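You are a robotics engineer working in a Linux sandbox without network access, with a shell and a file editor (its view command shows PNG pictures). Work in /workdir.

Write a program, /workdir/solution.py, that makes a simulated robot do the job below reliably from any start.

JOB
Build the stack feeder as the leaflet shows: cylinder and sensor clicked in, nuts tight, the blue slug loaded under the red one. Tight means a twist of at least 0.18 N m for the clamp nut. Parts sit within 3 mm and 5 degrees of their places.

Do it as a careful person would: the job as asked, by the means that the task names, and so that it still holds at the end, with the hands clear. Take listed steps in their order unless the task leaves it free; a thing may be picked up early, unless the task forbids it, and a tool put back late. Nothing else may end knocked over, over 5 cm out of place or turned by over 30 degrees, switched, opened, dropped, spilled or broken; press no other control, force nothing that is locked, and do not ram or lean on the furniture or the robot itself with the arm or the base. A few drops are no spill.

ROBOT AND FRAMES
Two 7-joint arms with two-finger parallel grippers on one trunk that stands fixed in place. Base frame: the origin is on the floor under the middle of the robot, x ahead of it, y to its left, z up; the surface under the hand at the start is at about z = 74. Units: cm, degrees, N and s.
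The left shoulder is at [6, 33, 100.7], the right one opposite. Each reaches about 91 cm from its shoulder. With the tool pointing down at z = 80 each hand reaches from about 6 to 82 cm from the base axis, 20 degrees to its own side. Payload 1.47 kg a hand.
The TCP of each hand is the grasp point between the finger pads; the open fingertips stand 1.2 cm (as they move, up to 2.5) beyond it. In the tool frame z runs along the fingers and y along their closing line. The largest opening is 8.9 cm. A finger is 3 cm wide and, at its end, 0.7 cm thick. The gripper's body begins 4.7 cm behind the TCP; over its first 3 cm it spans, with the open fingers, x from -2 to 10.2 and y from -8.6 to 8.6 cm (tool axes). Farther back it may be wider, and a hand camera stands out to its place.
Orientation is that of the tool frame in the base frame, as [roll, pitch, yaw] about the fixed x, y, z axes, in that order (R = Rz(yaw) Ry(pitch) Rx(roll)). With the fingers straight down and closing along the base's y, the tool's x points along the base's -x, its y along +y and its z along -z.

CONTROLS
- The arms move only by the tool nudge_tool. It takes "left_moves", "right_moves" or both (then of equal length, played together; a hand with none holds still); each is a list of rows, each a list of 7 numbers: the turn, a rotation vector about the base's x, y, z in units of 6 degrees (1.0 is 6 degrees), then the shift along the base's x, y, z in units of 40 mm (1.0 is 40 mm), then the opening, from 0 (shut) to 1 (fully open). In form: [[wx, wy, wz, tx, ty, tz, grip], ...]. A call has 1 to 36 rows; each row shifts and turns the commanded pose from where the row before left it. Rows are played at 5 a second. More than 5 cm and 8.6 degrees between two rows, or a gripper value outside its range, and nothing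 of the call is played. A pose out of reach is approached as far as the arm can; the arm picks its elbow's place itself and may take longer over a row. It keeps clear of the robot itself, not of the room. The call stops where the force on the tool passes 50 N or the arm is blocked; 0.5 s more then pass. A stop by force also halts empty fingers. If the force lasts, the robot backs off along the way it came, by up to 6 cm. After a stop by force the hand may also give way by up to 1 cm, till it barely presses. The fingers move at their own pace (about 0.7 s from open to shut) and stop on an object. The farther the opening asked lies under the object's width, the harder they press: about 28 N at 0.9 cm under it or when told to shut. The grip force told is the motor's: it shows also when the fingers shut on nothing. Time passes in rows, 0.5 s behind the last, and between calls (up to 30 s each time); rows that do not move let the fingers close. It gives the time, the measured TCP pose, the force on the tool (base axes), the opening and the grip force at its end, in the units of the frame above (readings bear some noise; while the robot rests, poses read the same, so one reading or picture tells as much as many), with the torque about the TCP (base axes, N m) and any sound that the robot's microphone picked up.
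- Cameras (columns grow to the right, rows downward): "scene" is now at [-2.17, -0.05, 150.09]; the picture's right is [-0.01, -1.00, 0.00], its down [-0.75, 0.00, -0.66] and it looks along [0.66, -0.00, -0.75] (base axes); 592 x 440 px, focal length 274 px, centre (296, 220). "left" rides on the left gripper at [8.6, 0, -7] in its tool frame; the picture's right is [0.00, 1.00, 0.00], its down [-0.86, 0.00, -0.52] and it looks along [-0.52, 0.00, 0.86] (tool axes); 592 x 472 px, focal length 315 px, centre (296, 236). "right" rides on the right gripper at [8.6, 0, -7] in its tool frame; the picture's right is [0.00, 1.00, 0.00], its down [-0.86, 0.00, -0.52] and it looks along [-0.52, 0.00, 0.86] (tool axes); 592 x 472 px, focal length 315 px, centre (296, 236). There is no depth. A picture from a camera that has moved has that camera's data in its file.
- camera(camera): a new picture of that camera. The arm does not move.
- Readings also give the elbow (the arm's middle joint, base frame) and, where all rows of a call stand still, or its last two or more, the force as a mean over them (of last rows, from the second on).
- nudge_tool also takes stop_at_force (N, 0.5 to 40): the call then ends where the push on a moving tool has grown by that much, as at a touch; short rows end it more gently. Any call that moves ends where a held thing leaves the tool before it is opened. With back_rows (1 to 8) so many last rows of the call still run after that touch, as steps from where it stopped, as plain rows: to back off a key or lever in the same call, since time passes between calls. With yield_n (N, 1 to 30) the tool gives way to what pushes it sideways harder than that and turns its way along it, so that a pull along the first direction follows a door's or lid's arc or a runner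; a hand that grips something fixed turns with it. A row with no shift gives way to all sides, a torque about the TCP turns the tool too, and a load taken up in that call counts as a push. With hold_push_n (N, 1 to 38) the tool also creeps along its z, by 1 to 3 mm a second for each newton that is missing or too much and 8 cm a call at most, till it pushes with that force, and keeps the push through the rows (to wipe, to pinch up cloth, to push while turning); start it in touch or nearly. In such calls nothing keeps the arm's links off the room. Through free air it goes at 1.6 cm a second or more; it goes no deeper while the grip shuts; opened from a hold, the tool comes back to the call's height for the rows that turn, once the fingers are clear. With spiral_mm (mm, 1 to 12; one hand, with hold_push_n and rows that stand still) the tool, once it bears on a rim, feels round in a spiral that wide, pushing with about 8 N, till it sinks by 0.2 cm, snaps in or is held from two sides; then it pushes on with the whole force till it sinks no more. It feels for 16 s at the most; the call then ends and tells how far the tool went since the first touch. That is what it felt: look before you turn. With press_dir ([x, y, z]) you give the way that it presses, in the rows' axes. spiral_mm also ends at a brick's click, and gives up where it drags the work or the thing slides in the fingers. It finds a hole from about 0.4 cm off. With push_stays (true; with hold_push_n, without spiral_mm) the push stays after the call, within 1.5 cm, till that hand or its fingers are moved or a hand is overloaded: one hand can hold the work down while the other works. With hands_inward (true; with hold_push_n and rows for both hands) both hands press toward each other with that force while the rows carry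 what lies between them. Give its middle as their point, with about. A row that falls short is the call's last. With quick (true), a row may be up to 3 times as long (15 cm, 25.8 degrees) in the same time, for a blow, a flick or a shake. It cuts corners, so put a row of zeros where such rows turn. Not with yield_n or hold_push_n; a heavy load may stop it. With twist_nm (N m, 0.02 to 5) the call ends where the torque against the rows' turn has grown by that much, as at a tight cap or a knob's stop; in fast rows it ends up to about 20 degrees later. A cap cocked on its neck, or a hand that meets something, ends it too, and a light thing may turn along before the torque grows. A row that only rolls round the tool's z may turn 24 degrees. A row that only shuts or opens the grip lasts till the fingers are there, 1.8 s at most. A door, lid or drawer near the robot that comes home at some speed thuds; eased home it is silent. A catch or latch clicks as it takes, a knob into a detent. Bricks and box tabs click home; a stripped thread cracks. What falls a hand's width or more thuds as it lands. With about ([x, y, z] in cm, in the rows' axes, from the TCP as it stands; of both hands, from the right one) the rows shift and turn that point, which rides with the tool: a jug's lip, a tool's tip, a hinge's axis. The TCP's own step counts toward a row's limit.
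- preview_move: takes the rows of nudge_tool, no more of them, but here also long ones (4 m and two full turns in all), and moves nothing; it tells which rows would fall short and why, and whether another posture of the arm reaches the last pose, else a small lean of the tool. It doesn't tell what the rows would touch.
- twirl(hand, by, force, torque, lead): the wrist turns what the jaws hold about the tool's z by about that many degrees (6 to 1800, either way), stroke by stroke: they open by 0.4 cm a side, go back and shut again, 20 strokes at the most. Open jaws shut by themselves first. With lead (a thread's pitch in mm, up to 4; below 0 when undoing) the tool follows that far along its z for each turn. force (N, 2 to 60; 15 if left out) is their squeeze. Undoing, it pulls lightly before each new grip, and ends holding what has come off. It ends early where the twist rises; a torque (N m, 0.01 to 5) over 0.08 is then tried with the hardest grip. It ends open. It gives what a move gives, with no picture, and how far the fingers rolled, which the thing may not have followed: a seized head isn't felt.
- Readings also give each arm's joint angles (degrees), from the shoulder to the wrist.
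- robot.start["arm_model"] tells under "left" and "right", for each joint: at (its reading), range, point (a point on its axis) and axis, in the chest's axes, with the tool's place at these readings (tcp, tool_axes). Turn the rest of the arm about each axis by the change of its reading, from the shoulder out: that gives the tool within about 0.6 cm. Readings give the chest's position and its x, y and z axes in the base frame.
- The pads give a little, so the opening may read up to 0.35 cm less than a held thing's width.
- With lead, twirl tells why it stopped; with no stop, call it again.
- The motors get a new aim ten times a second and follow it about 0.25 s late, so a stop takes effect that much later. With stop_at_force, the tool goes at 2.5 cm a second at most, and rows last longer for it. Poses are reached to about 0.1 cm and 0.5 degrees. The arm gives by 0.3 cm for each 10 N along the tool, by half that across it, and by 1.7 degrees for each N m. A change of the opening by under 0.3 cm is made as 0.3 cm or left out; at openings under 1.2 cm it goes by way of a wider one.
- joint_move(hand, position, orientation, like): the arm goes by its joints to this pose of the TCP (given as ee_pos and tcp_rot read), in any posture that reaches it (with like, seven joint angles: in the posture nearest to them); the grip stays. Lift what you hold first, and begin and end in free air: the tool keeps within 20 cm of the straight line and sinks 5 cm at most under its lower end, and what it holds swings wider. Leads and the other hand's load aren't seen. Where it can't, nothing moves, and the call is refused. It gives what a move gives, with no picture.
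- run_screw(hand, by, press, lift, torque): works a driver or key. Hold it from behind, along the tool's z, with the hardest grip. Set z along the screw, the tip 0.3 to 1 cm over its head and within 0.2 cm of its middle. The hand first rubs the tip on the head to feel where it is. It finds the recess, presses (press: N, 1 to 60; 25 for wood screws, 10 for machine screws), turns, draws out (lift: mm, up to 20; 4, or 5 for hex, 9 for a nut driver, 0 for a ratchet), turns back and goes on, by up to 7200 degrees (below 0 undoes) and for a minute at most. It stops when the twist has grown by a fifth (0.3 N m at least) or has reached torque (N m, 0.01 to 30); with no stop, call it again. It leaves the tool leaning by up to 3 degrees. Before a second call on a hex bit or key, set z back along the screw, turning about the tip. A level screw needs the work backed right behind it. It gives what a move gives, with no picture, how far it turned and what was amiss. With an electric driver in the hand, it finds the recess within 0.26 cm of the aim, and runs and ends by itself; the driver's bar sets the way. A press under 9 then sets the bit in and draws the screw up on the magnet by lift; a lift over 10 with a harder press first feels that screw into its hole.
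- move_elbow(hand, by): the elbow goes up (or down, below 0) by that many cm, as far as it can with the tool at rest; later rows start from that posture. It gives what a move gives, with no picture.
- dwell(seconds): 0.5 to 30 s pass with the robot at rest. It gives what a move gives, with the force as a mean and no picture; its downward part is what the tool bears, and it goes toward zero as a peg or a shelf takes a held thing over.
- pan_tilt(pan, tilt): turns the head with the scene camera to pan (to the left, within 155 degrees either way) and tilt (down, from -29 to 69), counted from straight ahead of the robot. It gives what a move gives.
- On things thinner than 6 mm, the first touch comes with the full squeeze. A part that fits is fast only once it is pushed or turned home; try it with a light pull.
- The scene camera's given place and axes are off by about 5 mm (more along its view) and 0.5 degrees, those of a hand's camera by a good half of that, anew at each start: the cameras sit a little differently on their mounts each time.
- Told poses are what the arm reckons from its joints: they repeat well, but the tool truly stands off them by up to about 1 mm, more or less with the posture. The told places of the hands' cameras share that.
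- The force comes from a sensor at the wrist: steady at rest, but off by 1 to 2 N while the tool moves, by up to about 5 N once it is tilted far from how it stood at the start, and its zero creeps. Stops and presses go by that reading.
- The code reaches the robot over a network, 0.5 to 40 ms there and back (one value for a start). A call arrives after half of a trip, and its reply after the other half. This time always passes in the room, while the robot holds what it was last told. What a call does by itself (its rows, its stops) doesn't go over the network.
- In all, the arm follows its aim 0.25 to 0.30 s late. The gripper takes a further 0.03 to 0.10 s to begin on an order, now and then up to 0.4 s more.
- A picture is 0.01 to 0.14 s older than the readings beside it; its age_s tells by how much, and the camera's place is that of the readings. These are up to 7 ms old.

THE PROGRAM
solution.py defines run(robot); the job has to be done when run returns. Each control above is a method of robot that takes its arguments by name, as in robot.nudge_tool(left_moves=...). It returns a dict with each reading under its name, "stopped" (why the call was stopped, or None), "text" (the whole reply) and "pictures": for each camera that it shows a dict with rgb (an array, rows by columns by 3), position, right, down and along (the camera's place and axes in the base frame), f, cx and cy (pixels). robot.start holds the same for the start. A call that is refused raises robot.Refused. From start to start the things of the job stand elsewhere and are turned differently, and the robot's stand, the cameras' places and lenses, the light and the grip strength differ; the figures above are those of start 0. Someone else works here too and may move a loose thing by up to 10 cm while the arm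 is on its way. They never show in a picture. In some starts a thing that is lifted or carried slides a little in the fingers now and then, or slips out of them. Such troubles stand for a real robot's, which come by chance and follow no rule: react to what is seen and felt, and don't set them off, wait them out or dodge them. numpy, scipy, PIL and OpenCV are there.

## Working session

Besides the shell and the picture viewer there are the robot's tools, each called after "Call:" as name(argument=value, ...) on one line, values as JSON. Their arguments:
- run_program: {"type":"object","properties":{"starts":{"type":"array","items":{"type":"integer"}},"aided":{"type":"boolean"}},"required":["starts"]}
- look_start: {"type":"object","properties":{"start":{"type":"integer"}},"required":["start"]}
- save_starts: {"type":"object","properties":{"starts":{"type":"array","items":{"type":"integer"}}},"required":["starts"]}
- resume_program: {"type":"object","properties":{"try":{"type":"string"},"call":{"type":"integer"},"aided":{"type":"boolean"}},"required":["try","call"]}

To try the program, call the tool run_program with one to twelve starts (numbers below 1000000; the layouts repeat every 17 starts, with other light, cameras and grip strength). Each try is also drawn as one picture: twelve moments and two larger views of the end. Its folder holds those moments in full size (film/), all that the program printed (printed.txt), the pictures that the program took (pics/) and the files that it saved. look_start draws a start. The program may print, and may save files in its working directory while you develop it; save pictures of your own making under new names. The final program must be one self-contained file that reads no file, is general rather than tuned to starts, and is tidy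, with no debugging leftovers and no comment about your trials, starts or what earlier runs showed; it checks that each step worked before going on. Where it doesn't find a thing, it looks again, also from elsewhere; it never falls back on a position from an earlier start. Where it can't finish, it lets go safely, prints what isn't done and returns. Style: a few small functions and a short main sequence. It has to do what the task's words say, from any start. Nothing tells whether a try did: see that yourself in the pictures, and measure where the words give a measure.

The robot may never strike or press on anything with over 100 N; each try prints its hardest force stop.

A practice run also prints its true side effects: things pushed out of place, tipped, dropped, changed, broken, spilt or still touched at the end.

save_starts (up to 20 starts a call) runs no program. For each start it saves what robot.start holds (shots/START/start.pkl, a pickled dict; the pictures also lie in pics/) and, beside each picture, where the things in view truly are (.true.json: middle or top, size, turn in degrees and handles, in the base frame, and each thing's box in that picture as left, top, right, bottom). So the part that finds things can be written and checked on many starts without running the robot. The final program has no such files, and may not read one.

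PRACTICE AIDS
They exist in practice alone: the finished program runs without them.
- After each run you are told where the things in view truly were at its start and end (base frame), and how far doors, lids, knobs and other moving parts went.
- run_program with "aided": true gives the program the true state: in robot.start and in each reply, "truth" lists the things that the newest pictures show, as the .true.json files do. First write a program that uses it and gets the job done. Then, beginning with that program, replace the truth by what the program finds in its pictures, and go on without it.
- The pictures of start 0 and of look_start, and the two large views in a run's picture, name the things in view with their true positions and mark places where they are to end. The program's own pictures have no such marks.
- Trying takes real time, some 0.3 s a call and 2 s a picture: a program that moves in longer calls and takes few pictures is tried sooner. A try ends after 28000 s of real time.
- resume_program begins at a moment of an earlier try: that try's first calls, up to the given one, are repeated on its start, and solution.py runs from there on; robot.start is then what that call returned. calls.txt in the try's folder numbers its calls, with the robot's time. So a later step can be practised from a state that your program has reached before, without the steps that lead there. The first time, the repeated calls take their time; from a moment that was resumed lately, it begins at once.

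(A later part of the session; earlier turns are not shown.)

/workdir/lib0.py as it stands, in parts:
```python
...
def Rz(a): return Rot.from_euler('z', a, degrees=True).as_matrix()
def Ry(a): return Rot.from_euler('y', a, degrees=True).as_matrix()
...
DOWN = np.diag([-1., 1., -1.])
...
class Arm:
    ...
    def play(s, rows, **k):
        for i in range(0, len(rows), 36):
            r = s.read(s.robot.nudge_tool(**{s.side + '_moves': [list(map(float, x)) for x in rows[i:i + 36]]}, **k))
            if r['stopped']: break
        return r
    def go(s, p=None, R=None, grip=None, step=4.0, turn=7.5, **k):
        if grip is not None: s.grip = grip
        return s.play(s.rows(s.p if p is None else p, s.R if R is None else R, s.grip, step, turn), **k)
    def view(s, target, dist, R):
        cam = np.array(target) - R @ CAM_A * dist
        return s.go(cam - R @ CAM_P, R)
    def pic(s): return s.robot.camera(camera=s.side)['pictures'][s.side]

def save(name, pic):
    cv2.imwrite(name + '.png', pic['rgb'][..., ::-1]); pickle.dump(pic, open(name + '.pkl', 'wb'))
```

Call:
run_program(starts=[0], aided=true)

```text
start 0: the program ran to its end; ended at 15 s after 14 calls; force stops 0; side effects: none; picture: runs/002_start0/film.png
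truly, at the start (base frame, cm): feed pusher middle [47.7, 14.4, 75.1], turned 74.0 degrees; tube bridge middle [71.5, -18.1, 76.3], turned 166.0 degrees; stack tube middle [73.9, -1.7, 79.0], turned 131.0 degrees; test slug middle [46.8, 0.7, 75.2], turned -3.0 degrees; test slug middle [54.9, -29.9, 75.2], turned 12.0 degrees; feed cylinder middle [63.0, 33.1, 75.3], turned 179.0 degrees; light sensor middle [53.0, -10.1, 74.8], turned 16.0 degrees; clamp nut middle [52.7, -22.0, 75.5], turned 2.0 degrees; clamp nut middle [53.5, 5.6, 75.5], turned 64.0 degrees; camera tray middle [61.5, -49.5, 75.7], turned -90.0 degrees
truly, at the end (base frame, cm): feed pusher middle [47.7, 14.4, 75.1], turned 74.0 degrees; tube bridge middle [71.5, -18.1, 76.3], turned 166.0 degrees; stack tube middle [73.9, -1.7, 79.0], turned 131.0 degrees; test slug middle [46.8, 0.7, 75.2], turned -3.0 degrees; test slug middle [54.9, -29.9, 75.2], turned 12.0 degrees; feed cylinder middle [63.0, 33.1, 75.3], turned 179.0 degrees; light sensor middle [53.0, -10.1, 74.8], turned 16.0 degrees; clamp nut middle [52.7, -22.0, 75.5], turned 2.0 degrees; clamp nut middle [53.5, 5.6, 75.5], turned 64.0 degrees; leaflet middle [91.8, -4.6, 87.3], turned -99.0 degrees; camera tray middle [61.5, -49.5, 75.7], turned -90.0 degrees
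3]
left_moment: [-0.03, -0.07, 0.0]
left_gripper_width: 8.88
left_finger_force: 0.0
left_joint angles: [31.0, 67.4, -10.1, 22.1, -5.5, 64.1, -149.6]
left_elbow: [31.4, 18.8, 107.19]
left hand out of reach, approached as far as the arm can: row 4 (row 4: the arm is stretched; short by 3.9 cm and 0.0 degrees)
right_ee_pos: [39.95, -35.01, 104.99]
right_tcp_rot: [180.0, 0.1, -180.0]
right_wrist_force: [0.7, 0.1, 0.0]
right_moment: [-0.01, 0.1, 0.0]
right_gripper_width: 8.88
right_finger_force: 0.0
right_joint angles: [65.9, -47.9, -47.0, 126.7, -32.9, 90.2, -150.0]
right_elbow: [1.59, -52.19, 123.01]
left joints allow a turn about the tool's z of: [20.0, -330.0]
chest position: [0.01, -0.02, 100.72]
chest axes: [[1.0, 0.0, 0.0], [0.0, 1.0, 0.0], [0.0, 0.0, 1.0]]
head pan, tilt: [-0.3, 48.9]
t: 10.4
left_ee_pos: [78.58, 8.05, 92.3]
left_tcp_rot: [-179.9, 30.2, 179.9]
left_wrist_force: [-0.2, -0.1, -0.1]
left_moment: [0.01, -0.04, 0.03]
left_gripper_width: 8.88
left_finger_force: 0.0
left_joint angles: [30.6, 44.9, -14.5, 71.7, -1.7, 36.1, -156.2]
left_elbow: [27.6, 21.81, 117.9]
right_ee_pos: [39.96, -34.98, 105.0]
right_tcp_rot: [180.0, 0.1, -180.0]
right_wrist_force: [0.7, 0.1, 0.2]
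right_moment: [0.0, 0.1, 0.0]
right_gripper_width: 8.88
right_finger_force: 0.1
right_joint angles: [65.9, -47.9, -47.0, 126.7, -32.9, 90.2, -150.0]
right_elbow: [1.59, -52.19, 123.01]
left joints allow a turn about the tool's z of: [30.0, -360.0]
chest position: [0.01, -0.02, 100.72]
chest axes: [[1.0, 0.0001, 0.0], [-0.0001, 1.0, 0.0], [0.0, 0.0, 1.0]]
head pan, tilt: [-0.3, 48.9]
t: 14.9
left_ee_pos: [61.93, 6.15, 95.57]
left_tcp_rot: [-179.9, -16.4, 179.9]
left_wrist_force: [0.1, 0.1, -0.3]
left_moment: [-0.01, 0.02, 0.0]
left_gripper_width: 8.88
left_finger_force: 0.1
left_joint angles: [29.7, 54.6, -19.6, 36.7, 21.2, 105.8, -161.2]
left_elbow: [30.09, 21.29, 113.7]
left hand out of reach, approached as far as the arm can: row 7 (row 7: the arm is stretched; short by 0.4 cm and 1.0 degrees)
right_ee_pos: [39.97, -34.98, 104.99]
right_tcp_rot: [180.0, 0.1, -180.0]
right_wrist_force: [0.2, -0.1, 0.0]
right_moment: [0.02, 0.01, -0.01]
right_gripper_width: 8.88
right_finger_force: 0.1
right_joint angles: [65.9, -47.9, -47.0, 126.7, -32.9, 90.2, -150.0]
right_elbow: [1.59, -52.19, 123.01]
left joints allow a turn about the tool's z of: [20.0, -340.0]
chest position: [0.02, -0.02, 100.72]
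chest axes: [[1.0, 0.0, 0.0], [0.0, 1.0, 0.0], [0.0, 0.0, 1.0]]
head pan, tilt: [-0.3, 48.9]
```

```bash
cd /workdir; ls -R runs/002_start0; head -c 5000 runs/002_start0/printed.txt; cat runs/002_start0/calls.txt | cut -c1-200; cat > up.py <<'EOF'
import sys, cv2, numpy as np
# up.py out scale rot files...
out, sc, rot = sys.argv[1], float(sys.argv[2]), int(sys.argv[3])
ims=[cv2.imread(f) for f in sys.argv[4:]]
ims=[cv2.resize(i[::-1,::-1] if rot else i,None,fx=sc,fy=sc,interpolation=cv2.INTER_CUBIC) for i in ims]
n=len(ims); c=1 if n==1 else 2 if n<=4 else 3
h=max(i.shape[0] for i in ims); w=max(i.shape[1] for i in ims)
W=np.zeros((h*((n+c-1)//c),w*c,3),np.uint8)
for k,i in enumerate(ims): W[k//c*h:k//c*h+i.shape[0],k%c*w:k%c*w+i.shape[1]]=i
cv2.imwrite(out,W)
EOF
D=$(dirname $(find runs/002_start0 -name leaf_all.png)); python3 up.py v/a.png 2.5 1 $D/leaf_all.png;  python3 up.py v/b.png 1.6 1 $D/leaf[0-3].png; python3 up.py v/c.png 2 1 $D/plate.png
```

```text
runs/002_start0:
calls.txt
film
film.png
leaf0.pkl
leaf0.png
leaf1.pkl
leaf1.png
leaf2.pkl
leaf2.png
leaf3.pkl
leaf3.png
leaf_all.pkl
leaf_all.png
pics
plate.pkl
plate.png
printed.txt
solution.py

runs/002_start0/film:
00_0s.png
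01_0s.png
02_6s.png
03_6s.png
04_6s.png
05_6s.png
06_13s.png
07_13s.png
08_13s.png
09_13s.png
10_15s.png
11_15s.png

runs/002_start0/pics:
000_left.json
000_left.png
000_right.json
000_right.png
000_scene.json
000_scene.png
003_left.json
003_left.png
006_left.json
006_left.png
008_left.json
008_left.png
010_left.json
010_left.png
012_left.json
012_left.png
016_left.json
016_left.png
dict_keys(['stopped', 'text', 't', 'left_ee_pos', 'left_tcp_rot', 'left_wrist_force', 'left_moment', 'left_gripper_width', 'left_finger_force', 'left_joint angles', 'left_elbow', 'right_ee_pos', 'right_tcp_rot', 'right_wrist_force', 'right_moment', 'right_gripper_width', 'right_finger_force', 'right_joint angles', 'right_elbow', 'chest position', 'chest axes', 'head pan, tilt', 'truth', 'pictures', 'arm_model'])
[{'name': 'feed pusher', 'centre': [47.7, 14.4, 75.1], 'size': [6.0, 4.0, 2.2], 'yaw': 74.0, 'tilt': 0, 'foot_top_z': [74.0, 76.2]}, {'name': 'tube bridge', 'centre': [71.5, -18.1, 76.3], 'size': [5.6, 10.8, 4.7], 'yaw': 166.0, 'tilt': 0, 'foot_top_z': [74.0, 78.7]}, {'name': 'stack tube', 'centre': [73.9, -1.7, 79.0], 'size': [4.8, 4.8, 10.0], 'yaw': 131.0, 'tilt': 0, 'foot_top_z': [74.0, 84.0]}, {'name': 'test slug', 'centre': [46.8, 0.7, 75.2], 'size': [4.0, 4.0, 2.5], 'yaw': -3.0, 'tilt': 0, 'foot_top_z': [74.0, 76.5]}, {'name': 'test slug', 'centre': [54.9, -29.9, 75.2], 'size': [4.0, 4.0, 2.5], 'yaw': 12.0, 'tilt': 0, 'foot_top_z': [74.0, 76.5]}, {'name': 'feed cylinder', 'centre': [63.0, 33.1, 75.3], 'size': [12.2, 2.6, 3.6], 'yaw': 179.0, 'tilt': 90, 'foot_top_z': [74.0, 76.6]}, {'name': 'light sensor', 'centre': [53.0, -10.1, 74.8], 'size': [2.0, 1.6, 4.0], 'yaw': 16.0, 'tilt': 90, 'foot_top_z': [74.0, 75.6]}, {'name': 'clamp nut', 'centre': [52.7, -22.0, 75.5], 'size': [2.6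, 2.6, 3.0], 'yaw': 2.0, 'tilt': 0, 'foot_top_z': [74.0, 77.0]}, {'name': 'clamp nut', 'centre': [53.5, 5.6, 75.5], 'size': [2.6, 2.6, 3.0], 'yaw': 64.0, 'tilt': 0, 'foot_top_z': [74.0, 77.0]}, {'name': 'camera tray', 'centre': [61.5, -49.5, 75.7], 'size': [26.0, 26.0, 3.5], 'yaw': -90.0, 'tilt': 0, 'foot_top_z': [74.0, 77.5]}]
t: 1.4
left_ee_pos: [37.29, 11.95, 107.56]
left_tcp_rot: [180.0, 0.0, 180.0]
left_wrist_force: [-0.3, 0.0, 0.1]
left_moment: [0.01, -0.04, 0.01]
left_gripper_width: 8.88
left_finger_force: 0.0
left_joint angles: [60.8, -21.5, -21.9, 118.7, -8.0, 81.5, -138.5]
left_elbow: [4.7, 39.39, 129.69]
right_ee_pos: [39.95, -35.01, 105.0]
right_tcp_rot: [179.8, 0.2, -180.0]
right_wrist_force: [0.1, -0.5, 0.0]
right_moment: [0.07, 0.01, 0.0]
right_gripper_width: 8.88
right_finger_force: 0.1
right_joint angles: [65.8, -48.1, -47.0, 126.8, -32.9, 90.1, -150.1]
right_elbow: [1.48, -52.3, 122.9]
right joints allow a turn about the tool's z of: [360.0, -70.0]
chest position: [0.01, -0.02, 100.72]
chest axes: [[1.0, -0.0001, 0.0], [0.0001, 1.0, 0.0], [0.0, 0.0, 1.0]]
head pan, tilt: [-0.3, 48.9]
dict_keys(['stopped', 'text', 't', 'left_ee_pos', 'left_tcp_rot', 'left_wrist_force', 'left_moment', 'left_gripper_width', 'left_finger_force', 'left_joint angles', 'left_elbow', 'right_ee_pos', 'right_tcp_rot', 'right_wrist_force', 'right_moment', 'right_gripper_width', 'right_finger_force', 'right_joint angles', 'right_elbow', "right joints allow a turn about the tool's z of", 'chest position', 'chest axes', 'head pan, tilt', 'truth', 'pictures']) dict_keys([])
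t: 4.0
left_ee_pos: [67.3, -1.99, 103.44]
left_tcp_rot: [-179.9, 29.7, -179.8]
left_wrist_force: [-0.4, -0.1, -0.7]
left_moment: [0.02, -0.1, 0.02]
left_gripper_width: 8.88
left_finger_force: 0.1
left_joint angles: [52.9, 29.8, -25.9, 78.8, -4.0, 48.6, -145.0]
left_elbow: [19.11, 19.5, 123.8]
right_ee_pos: [39.96, -35.01, 104.99]
right_tcp_rot: [180.0, 0.1, -180.0]
right_wrist_force: [0.2, 0.1, 0.0]
right_moment: [-0.02, 0.03, 0.0]
right_gripper_width: 8.88
right_finger_force: 0.1
right_joint angles: [65.9, -47.9, -47.0, 126.7, -32.9, 90.2, -150.0]
right_elbow: [1.59, -52.19, 123.01]
left joints allow a turn about the tool's z of: [30.0, -350.0]
chest position: [0.01, -0.02, 100.72]
chest axes: [[1.0, -0.0001, 0.0], [0.0001, 1.0, 0.0], [0.0, 0.0, 1.0]]
head pan, tilt: [-0.3, 48.9]
t: 6.3
left_ee_pos: [82.42, 8.14, 102.24]
left_tcp_rot: [180.0, 30.3, 179.9]
left_wrist_force: [-0.2, 0.2, -0.4]
left_moment: [-0.02, -0.07, 0.02]
left_gripper_width: 8.88
left_finger_force: 0.1
left_joint angles: [22.2, 63.2, -7.1, 21.9, -4.2, 66.6, -158.8]
left_elbow: [32.6, 22.9, 109.3]
right_ee_pos: [39.97, -34.99, 104.99]
right_tcp_rot: [180.0, 0.1, -180.0]
right_wrist_force: [0.7, 0.0, 0.0]
right_moment: [-0.01, 0.1, 0.0]
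right_gripper_width: 8.88
right_finger_force: 0.2
right_joint angles: [65.9, -47.9, -47.0, 126.7, -32.9, 90.2, -150.0]
right_elbow: [1.59, -52.19, 123.01]
left joints allow a turn about the tool's z of: [0.0, 0.0]
chest position: [0.02, -0.02, 100.72]
chest axes: [[1.0, 0.0001, -0.0001], [-0.0001, 1.0, 0.0], [0.0001, 0.0, 1.0]]
head pan, tilt: [-0.3, 48.9]
t: 7.1
left_ee_pos: [82.41, 8.09, 102.32]
left_tcp_rot: [179.9, 30.4, 179.9]
left_wrist_force: [-0.5, 0.3, -0.3]
left_moment: [-0.04, -0.09, -0.01]
left_gripper_width: 8.88
left_finger_force: 0.0
left_joint angles: [22.2, 63.1, -7.2, 22.0, -4.2, 66.6, -158.8]
left_elbow: [32.61, 22.81, 109.31]
left hand out of reach, approached as far as the arm can: row 1 (row 1: the arm is stretched; short by 3.4 cm and 0.0 deg1 1.4 s nudge_tool
2 4.0 s nudge_tool
3 4.0 s camera
4 6.3 s nudge_tool
5 6.3 s camera
6 7.1 s nudge_tool
7 7.1 s camera
8 8.8 s nudge_tool
9 8.8 s camera
10 10.4 s nudge_tool
11 10.4 s camera
12 12.8 s nudge_tool
13 14.9 s nudge_tool
14 14.9 s camera
```

View /workdir/v/a.png

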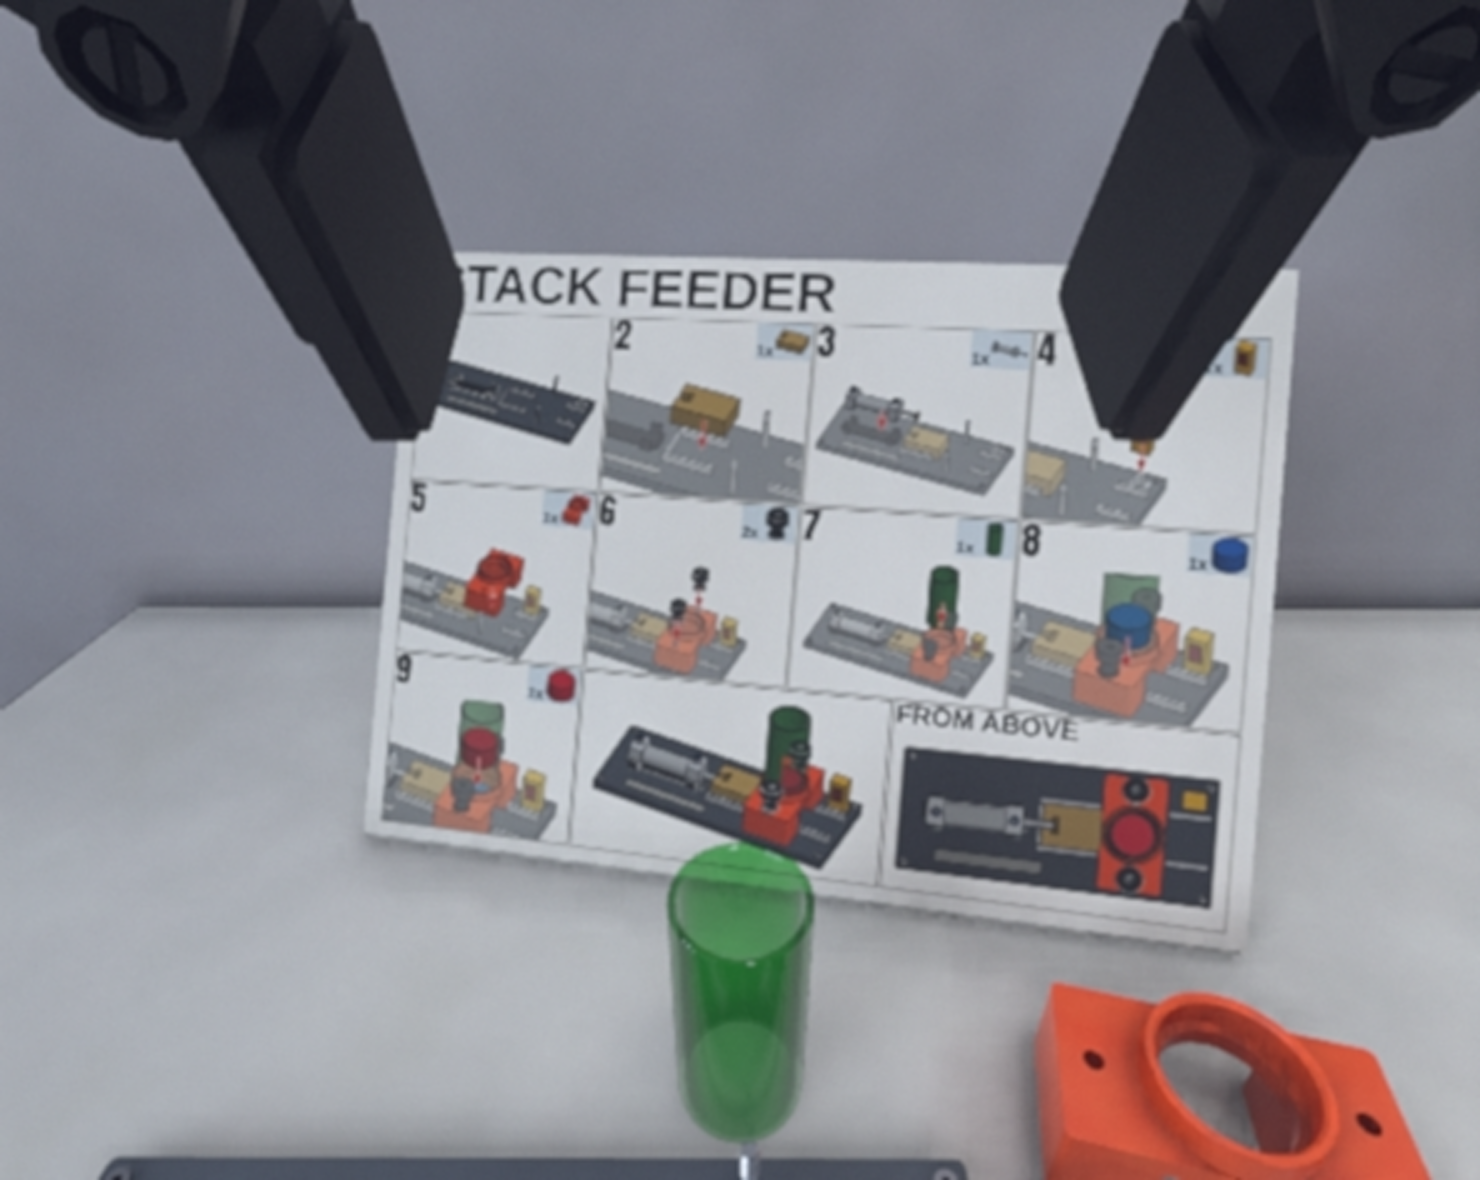

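View /workdir/v/b.png

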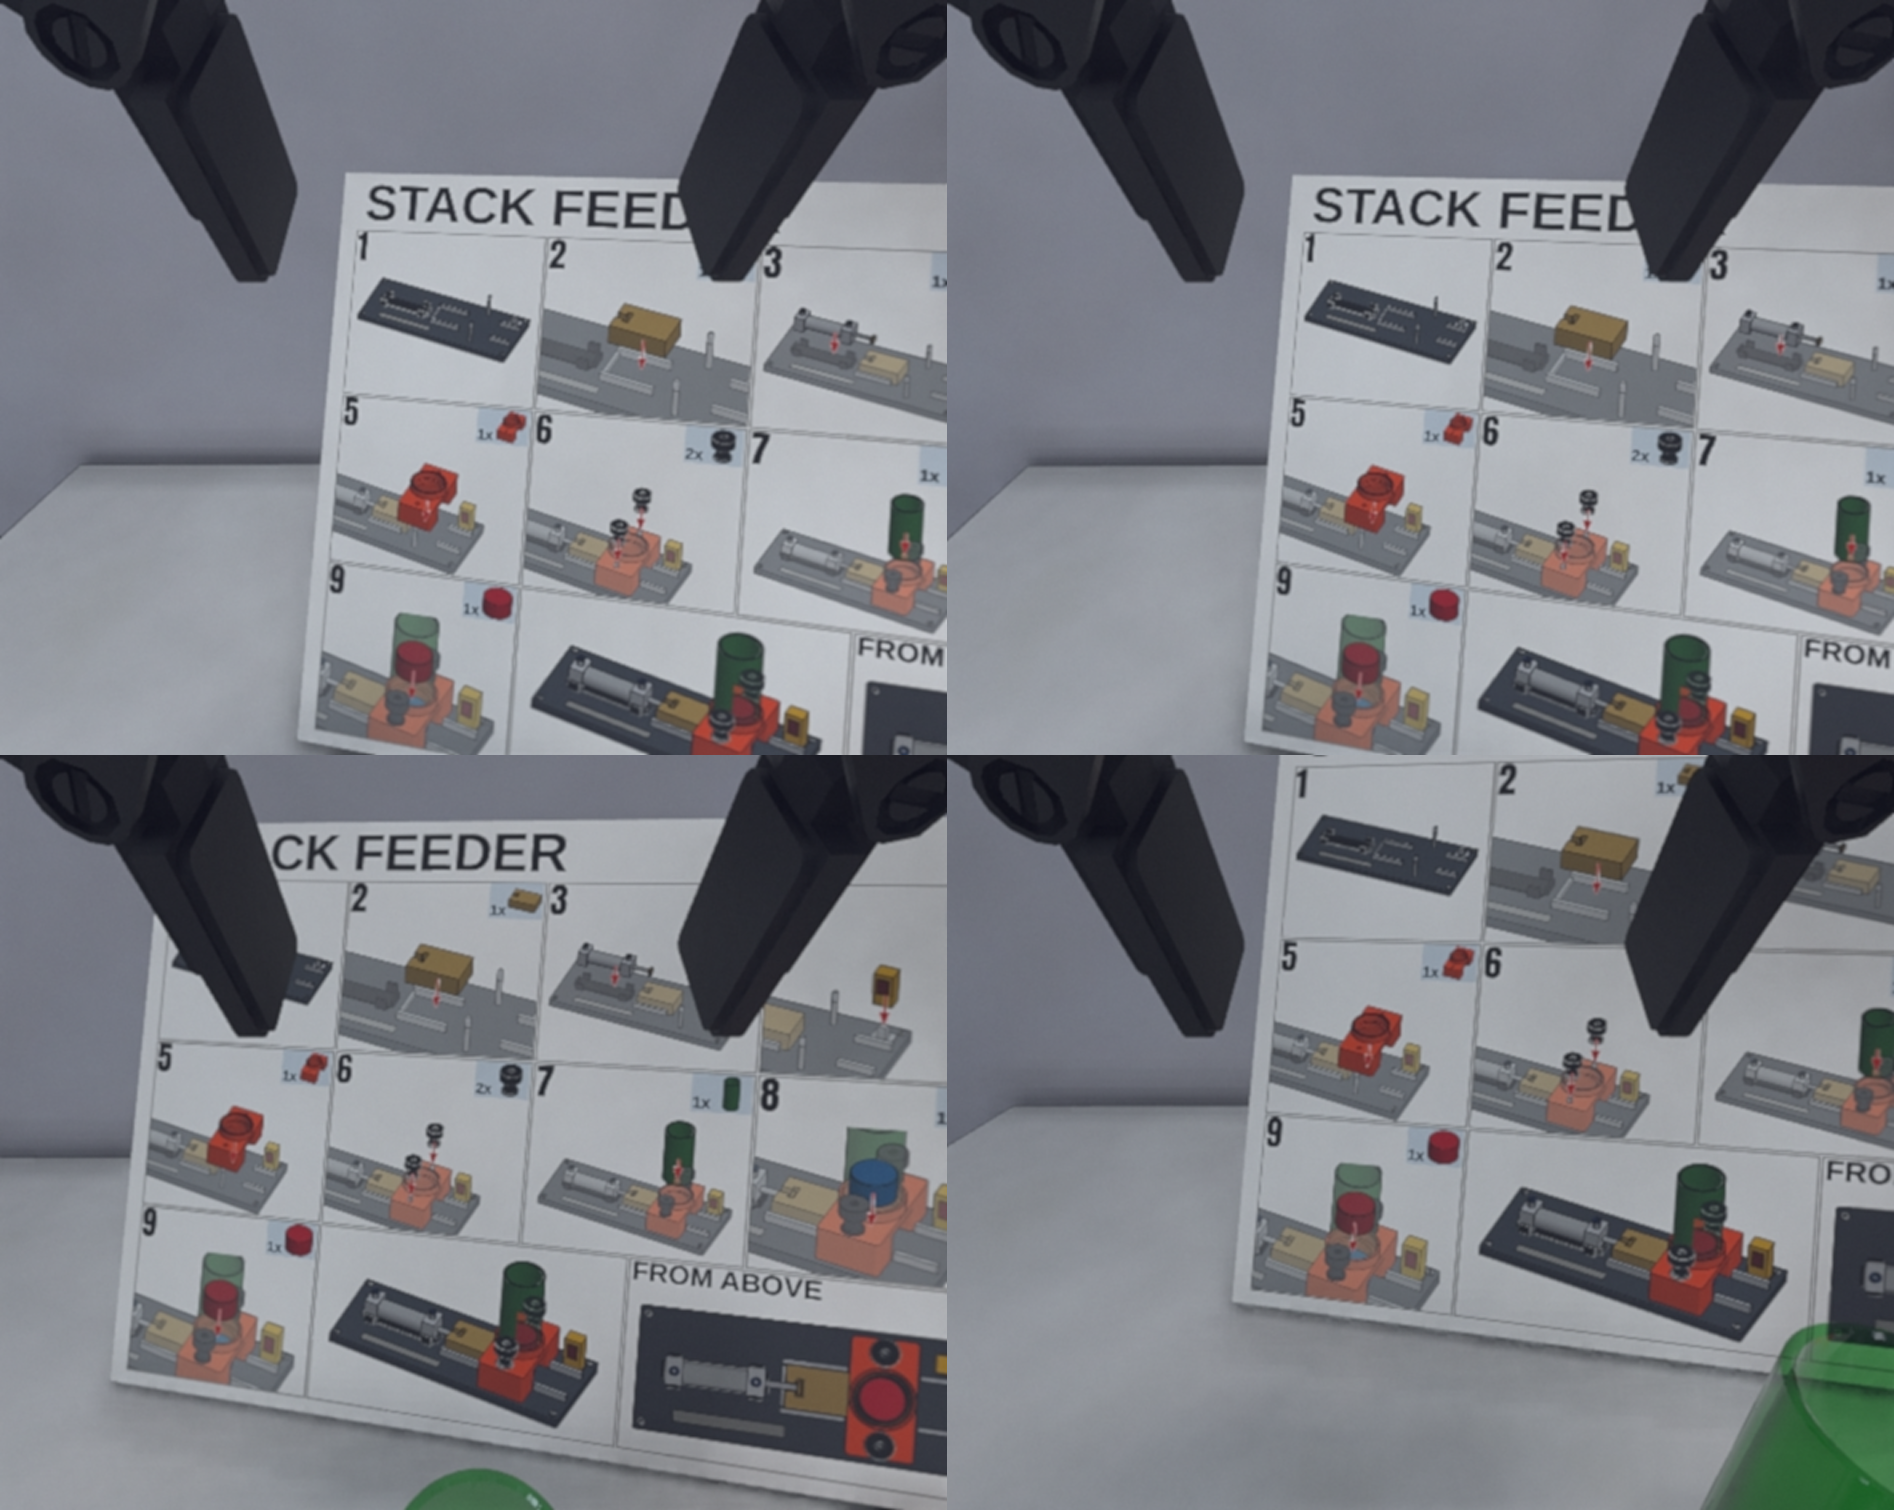

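View /workdir/v/c.png

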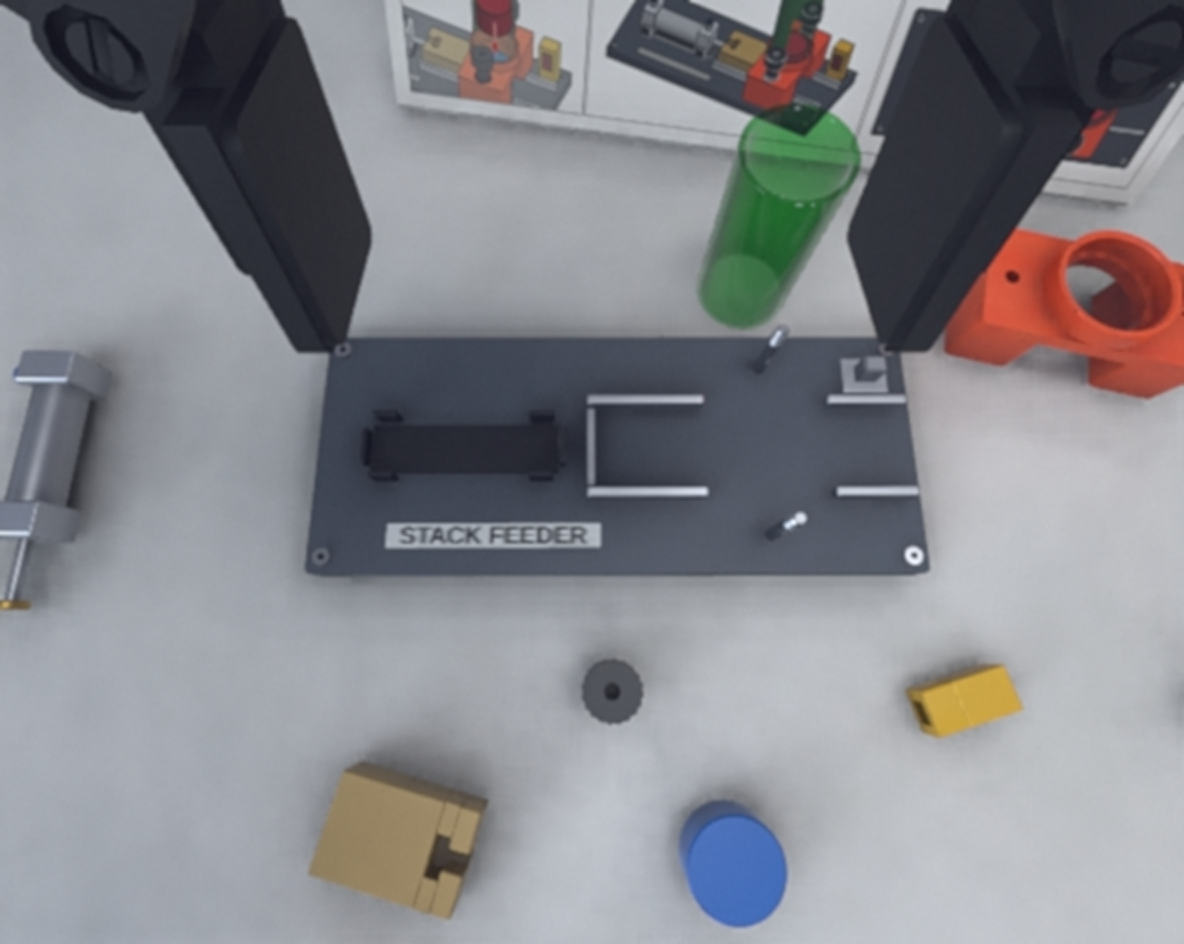

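```bash
cd /workdir; cat lib0.py > solution.py; cat >> solution.py <<'EOF'

def turn_to(A, yaw):
    cur = getattr(A, 'yaw', 0)
    n = int(np.ceil(abs(yaw - cur) / 7.5))
    if n: A.play([[0, 0, (yaw - cur) / n / 6, 0, 0, 0, A.grip]] * n)
    A.yaw = yaw

def orbit(A, name, c, yaws, dist=17, tilt=0):
    for y in yaws:
        A.go([c[0] - 3, c[1], 92], Rz(getattr(A, 'yaw', 0)) @ DOWN)
        turn_to(A, y)
        r = A.view(c, dist, Rz(y) @ Ry(tilt) @ DOWN)
        print(name, y, A.p, r['stopped'], r[A.side + '_joint angles'], [l for l in r['text'].split('\n') if 'reach' in l or 'allow' in l])
        save('%s_%d_%d' % (name, y, tilt), A.pic())

def run(robot):
    L, R = Arm(robot, 'left'), Arm(robot, 'right')
    L.go([35, 45, 105])
    orbit(R, 'sensor', [53, -10.1, 74.8], [0, -90, -180, -270], 14.5)
    orbit(R, 'nut', [52.7, -22, 75.5], [-270, -90], 14.5)
    orbit(R, 'nut', [52.7, -22, 75.5], [0], 14.5, -25)
    orbit(R, 'bridge', [71.5, -18.1, 76.3], [0, -90], 17)
    orbit(R, 'bridge', [71.5, -18.1, 76.3], [-14], 19, -25)
    orbit(R, 'tube', [73.9, -1.7, 80], [0], 20, -25)
    orbit(R, 'peg', [67, -7, 75.5], [0, -90], 15.5)
    orbit(R, 'peg', [67, -7, 75.5], [0], 18, -25)
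    orbit(R, 'studs', [62, -2, 76], [0], 19, -25)
    orbit(R, 'studs', [62, -2, 76], [0, -90, -180, -270], 24)
    orbit(R, 'clip', [62.5, 12, 75.5], [0], 16.5, -25)
    orbit(R, 'pusher', [47.7, 14.4, 75.1], [0, -90, -180, -270], 15)
    R.go([45, -10, 100], Rz(R.yaw) @ DOWN); turn_to(R, 0); R.go([35, -45, 105])
    orbit(L, 'clipL', [62.5, 12, 75.5], [0, 90, 180, 270], 16.5)
    orbit(L, 'cyl', [63, 33.1, 75.3], [270, 180, 90, 0], 16)
    orbit(L, 'cyl', [63, 33.1, 75.3], [90, 270], 16, -25)
EOF
```

```text
(no output)
```

Call:
run_program(starts=[0], aided=true)

```text
start 0: the program ran to its end; ended at 178 s after 131 calls; force stops 0; side effects: none; picture: runs/003_start0/film.png
truly, at the start (base frame, cm): feed pusher middle [47.7, 14.4, 75.1], turned 74.0 degrees; tube bridge middle [71.5, -18.1, 76.3], turned 166.0 degrees; stack tube middle [73.9, -1.7, 79.0], turned 131.0 degrees; test slug middle [46.8, 0.7, 75.2], turned -3.0 degrees; test slug middle [54.9, -29.9, 75.2], turned 12.0 degrees; feed cylinder middle [63.0, 33.1, 75.3], turned 179.0 degrees; light sensor middle [53.0, -10.1, 74.8], turned 16.0 degrees; clamp nut middle [52.7, -22.0, 75.5], turned 2.0 degrees; clamp nut middle [53.5, 5.6, 75.5], turned 64.0 degrees; camera tray middle [61.5, -49.5, 75.7], turned -90.0 degrees
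truly, at the end (base frame, cm): feed pusher middle [47.7, 14.4, 75.1], turned 74.0 degrees; tube bridge middle [71.5, -18.1, 76.3], turned 166.0 degrees; stack tube middle [73.9, -1.7, 79.0], turned 131.0 degrees; test slug middle [46.8, 0.7, 75.2], turned -3.0 degrees; test slug middle [54.9, -29.9, 75.2], turned 12.0 degrees; feed cylinder middle [63.0, 33.1, 75.3], turned 179.0 degrees; light sensor middle [53.0, -10.1, 74.8], turned 16.0 degrees; clamp nut middle [52.7, -22.0, 75.5], turned 2.0 degrees; clamp nut middle [53.5, 5.6, 75.5], turned 64.0 degrees; camera tray middle [61.5, -49.5, 75.7], turned -90.0 degrees
(1 is at the shoulder); short by 3.2 cm and 3.0 degrees)', "right joints allow a turn about the tool's z of: [280.0, -60.0]"]
pusher -90 [58.55  7.75 86.59] None [175.2, -76.6, -90.7, 78.3, -87.4, 89.0, -103.4] ['right hand out of reach, approached as far as the arm can: row 1 (row 1: joint 1 at its end (1 is at the shoulder); short by 1.0 cm and 6.0 degrees)', "right joints allow a turn about the tool's z of: [270.0, -70.0]"]
pusher -180 [58.27  7.72 86.65] None [175.3, -76.2, -90.9, 78.6, -87.1, 89.3, -97.9] ['right hand out of reach, approached as far as the arm can: row 1 (row 1: joint 1 at its end (1 is at the shoulder); short by 0.5 cm and 5.0 degrees)', "right joints allow a turn about the tool's z of: [270.0, -70.0]"]
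pusher -270 [55.63  9.43 85.33] None [175.4, -79.8, -88.3, 81.3, -88.4, 90.0, -117.0] ['right hand out of reach, approached as far as the arm can: row 4 (row 4: joint 1 at its end (1 is at the shoulder); short by 0.7 cm and 4.0 degrees)', "right joints allow a turn about the tool's z of: [290.0, -50.0]"]
clipL 0 [62.51 11.99 82.57] None [48.0, 39.8, -34.9, 92.2, 26.1, 56.5, -175.3] ["left joints allow a turn about the tool's z of: [40.0, -360.0]"]
clipL 90 [62.54 12.07 82.7 ] None [54.0, 43.0, -43.5, 91.8, 33.2, 58.8, -89.6] ["left joints allow a turn about the tool's z of: [130.0, -280.0]"]
clipL 180 [62.57 12.05 82.61] None [62.5, 51.0, -57.6, 90.6, 46.7, 65.0, -6.5] ["left joints allow a turn about the tool's z of: [220.0, -190.0]"]
clipL 270 [62.48 11.96 82.61] None [68.0, 60.9, -70.2, 89.2, 59.2, 73.4, 78.7] ["left joints allow a turn about the tool's z of: [310.0, -100.0]"]
cyl 270 [62.99 32.83 81.94] None [53.5, 57.5, -71.0, 98.9, 58.3, 69.1, 56.4] ["left joints allow a turn about the tool's z of: [260.0, -120.0]"]
cyl 180 [62.7  33.07 81.99] None [47.0, 45.9, -58.2, 100.8, 44.7, 60.1, -27.7] ["left joints allow a turn about the tool's z of: [170.0, -210.0]"]
cyl 90 [63.05 33.45 82.01] None [37.5, 38.3, -45.0, 101.4, 32.4, 54.2, -111.2] ["left joints allow a turn about the tool's z of: [80.0, -300.0]"]
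cyl 0 [63.19 33.09 81.97] None [-16.1, 30.8, 18.4, 102.0, -12.2, 49.4, -172.3] ["left joints allow a turn about the tool's z of: [30.0, -360.0]"]
cyl 90 [62.96 30.49 81.49] None [7.8, 33.3, 3.7, 98.3, -32.2, 57.8, -59.6] ["left joints allow a turn about the tool's z of: [120.0, -290.0]"]
cyl 270 [62.94 35.6  81.48] None [-8.8, 33.2, -2.4, 98.4, 30.8, 57.4, 60.1] ["left joints allow a turn about the tool's z of: [290.0, -120.0]"]
```

```bash
cd /workdir; D=runs/003_start0; cut -c1-330 $D/printed.txt | head -28; cat > crop.py <<'EOF'
import sys, cv2, numpy as np
# crop.py out scale half cols files...
out, sc, h, c = sys.argv[1], float(sys.argv[2]), int(sys.argv[3]), int(sys.argv[4])
ims=[]
for f in sys.argv[5:]:
    i=cv2.imread(f)[236-h:236+h,296-h:296+h][::-1,::-1]
    i=cv2.resize(i,None,fx=sc,fy=sc,interpolation=cv2.INTER_CUBIC); cv2.putText(i,f.split('/')[-1],(5,15),0,.5,(0,255,255)); ims.append(i)
n=len(ims); h=ims[0].shape[0]
W=np.zeros((h*((n+c-1)//c),h*c,3),np.uint8)
for k,i in enumerate(ims): W[k//c*h:k//c*h+h,k%c*h:k%c*h+h]=i
cv2.imwrite(out,W)
EOF
python3 crop.py v/a.png 2.6 80 4 $D/sensor*.png $D/nut*.png $D/peg_0_-25.png; python3 crop.py v/b.png 1.9 140 3 $D/bridge*.png $D/tube*.png $D/peg_0_0.png $D/peg_-90_0.png; python3 crop.py v/c.png 1.6 165 3 $D/cyl*.png
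```

```text
sensor 0 [ 53.99 -10.05  80.03] None [59.7, 30.3, -36.8, 112.6, 25.2, 45.3, -171.6] ["right joints allow a turn about the tool's z of: [360.0, -60.0]"]
sensor -90 [ 53.02 -11.26  80.21] None [65.9, 30.4, -43.9, 115.6, 29.3, 45.5, -85.3] ["right joints allow a turn about the tool's z of: [280.0, -100.0]"]
sensor -180 [ 52.   -10.21  80.23] None [77.1, 35.7, -55.1, 115.7, 39.1, 49.2, -0.3] ["right joints allow a turn about the tool's z of: [190.0, -200.0]"]
sensor -270 [53.08 -9.04 80.18] None [83.9, 49.0, -66.7, 110.4, 53.8, 59.8, 82.2] ["right joints allow a turn about the tool's z of: [100.0, -290.0]"]
nut -270 [ 52.83 -20.97  80.94] None [79.4, 42.1, -70.6, 121.1, 50.4, 55.1, 70.2] ["right joints allow a turn about the tool's z of: [110.0, -270.0]"]
nut -90 [ 52.74 -23.04  80.85] None [138.1, -27.0, -124.4, 124.4, -32.1, 44.4, -55.1] ["right joints allow a turn about the tool's z of: [240.0, -140.0]"]
nut 0 [ 51.37 -21.98  80.84] None [144.3, -13.2, -137.1, 141.7, -73.2, 10.8, -105.2] ["right joints allow a turn about the tool's z of: [290.0, -70.0]"]
bridge 0 [ 71.29 -18.14  83.96] None [164.9, -59.1, -129.0, 65.7, -44.2, 73.9, -147.4] ["right joints allow a turn about the tool's z of: [330.0, -30.0]"]
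bridge -90 [ 71.53 -17.8   83.83] None [167.7, -57.3, -134.7, 65.3, -38.9, 71.8, -59.4] ["right joints allow a turn about the tool's z of: [240.0, -120.0]"]
bridge -14 [ 66.64 -16.91  84.17] None [152.2, -41.3, -126.3, 105.0, -70.7, 45.6, -102.2] ["right joints allow a turn about the tool's z of: [280.0, -70.0]"]
tube 0 [68.04 -1.81 88.38] None [162.8, -63.8, -104.3, 85.6, -85.9, 68.8, -110.8] ["right joints allow a turn about the tool's z of: [290.0, -60.0]"]
peg 0 [67.52 -6.98 81.77] None [167.4, -73.9, -104.8, 65.7, -69.2, 83.9, -130.2] ["right joints allow a turn about the tool's z of: [310.0, -40.0]"]
peg -90 [66.98 -7.55 81.78] None [166.6, -68.3, -112.2, 69.6, -61.3, 78.3, -41.1] ["right joints allow a turn about the tool's z of: [220.0, -130.0]"]
peg 0 [62.85 -7.03 82.84] None [148.9, -63.0, -103.9, 106.0, -92.8, 63.2, -102.2] ["right joints allow a turn about the tool's z of: [280.0, -70.0]"]
studs 0 [56.94 -2.05 83.82] None [152.7, -58.5, -102.3, 111.4, -90.2, 64.6, -93.5] ["right joints allow a turn about the tool's z of: [270.0, -80.0]"]
studs 0 [58.17 -2.01 89.62] None [162.0, -63.4, -97.9, 83.7, -62.6, 85.8, -117.1] ["right joints allow a turn about the tool's z of: [300.0, -60.0]"]
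studs -90 [62.03  1.76 89.72] None [175.2, -67.8, -100.5, 64.8, -65.5, 89.9, -31.8] ["right joints allow a turn about the tool's z of: [200.0, -140.0]"]
studs -180 [65.77 -1.96 89.52] None [175.4, -68.4, -103.1, 58.1, -64.9, 90.7, 50.9] ["right joints allow a turn about the tool's z of: [120.0, -220.0]"]
studs -270 [61.98 -5.79 89.56] None [162.6, -56.9, -108.7, 79.3, -53.3, 80.5, 143.2] ["right joints allow a turn about the tool's z of: [40.0, -320.0]"]
clip 0 [60.24  7.29 86.33] None [175.3, -79.8, -87.9, 76.7, -92.5, 90.6, -107.7] ['right hand out of reach, approached as far as the arm can: row 3 (row 3: joint 1 at its end (1 is at the shoulder); short by 3.4 cm and 6.0 degrees)', "right joints allow a turn about the tool's z of: [280.0, -60.0]"]
pusher 0 [59.26  7.59 86.45] None [175.3, -79.6, -87.6, 77.5, -91.4, 91.2, -106.8] ['right hand out of reach, approached as far as the arm can: row 1 (row 1: joint 1 at its end (1 is at the shoulder); short by 3.2 cm and 3.0 degrees)', "right joints allow a turn about the tool's z of: [280.0, -60.0]"]
pusher -90 [58.55  7.75 86.59] None [175.2, -76.6, -90.7, 78.3, -87.4, 89.0, -103.4] ['right hand out of reach, approached as far as the arm can: row 1 (row 1: joint 1 at its end (1 is at the shoulder); short by 1.0 cm and 6.0 degrees)', "right joints allow a turn about the tool's z of: [270.0, -70.0]"]
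pusher -180 [58.27  7.72 86.65] None [175.3, -76.2, -90.9, 78.6, -87.1, 89.3, -97.9] ['right hand out of reach, approached as far as the arm can: row 1 (row 1: joint 1 at its end (1 is at the shoulder); short by 0.5 cm and 5.0 degrees)', "right joints allow a turn about the tool's z of: [270.0, -70.0]"]
pusher -270 [55.63  9.43 85.33] None [175.4, -79.8, -88.3, 81.3, -88.4, 90.0, -117.0] ['right hand out of reach, approached as far as the arm can: row 4 (row 4: joint 1 at its end (1 is at the shoulder); short by 0.7 cm and 4.0 degrees)', "right joints allow a turn about the tool's z of: [290.0, -50.0]"]
clipL 0 [62.51 11.99 82.57] None [48.0, 39.8, -34.9, 92.2, 26.1, 56.5, -175.3] ["left joints allow a turn about the tool's z of: [40.0, -360.0]"]
clipL 90 [62.54 12.07 82.7 ] None [54.0, 43.0, -43.5, 91.8, 33.2, 58.8, -89.6] ["left joints allow a turn about the tool's z of: [130.0, -280.0]"]
clipL 180 [62.57 12.05 82.61] None [62.5, 51.0, -57.6, 90.6, 46.7, 65.0, -6.5] ["left joints allow a turn about the tool's z of: [220.0, -190.0]"]
clipL 270 [62.48 11.96 82.61] None [68.0, 60.9, -70.2, 89.2, 59.2, 73.4, 78.7] ["left joints allow a turn about the tool's z of: [310.0, -100.0]"]
```

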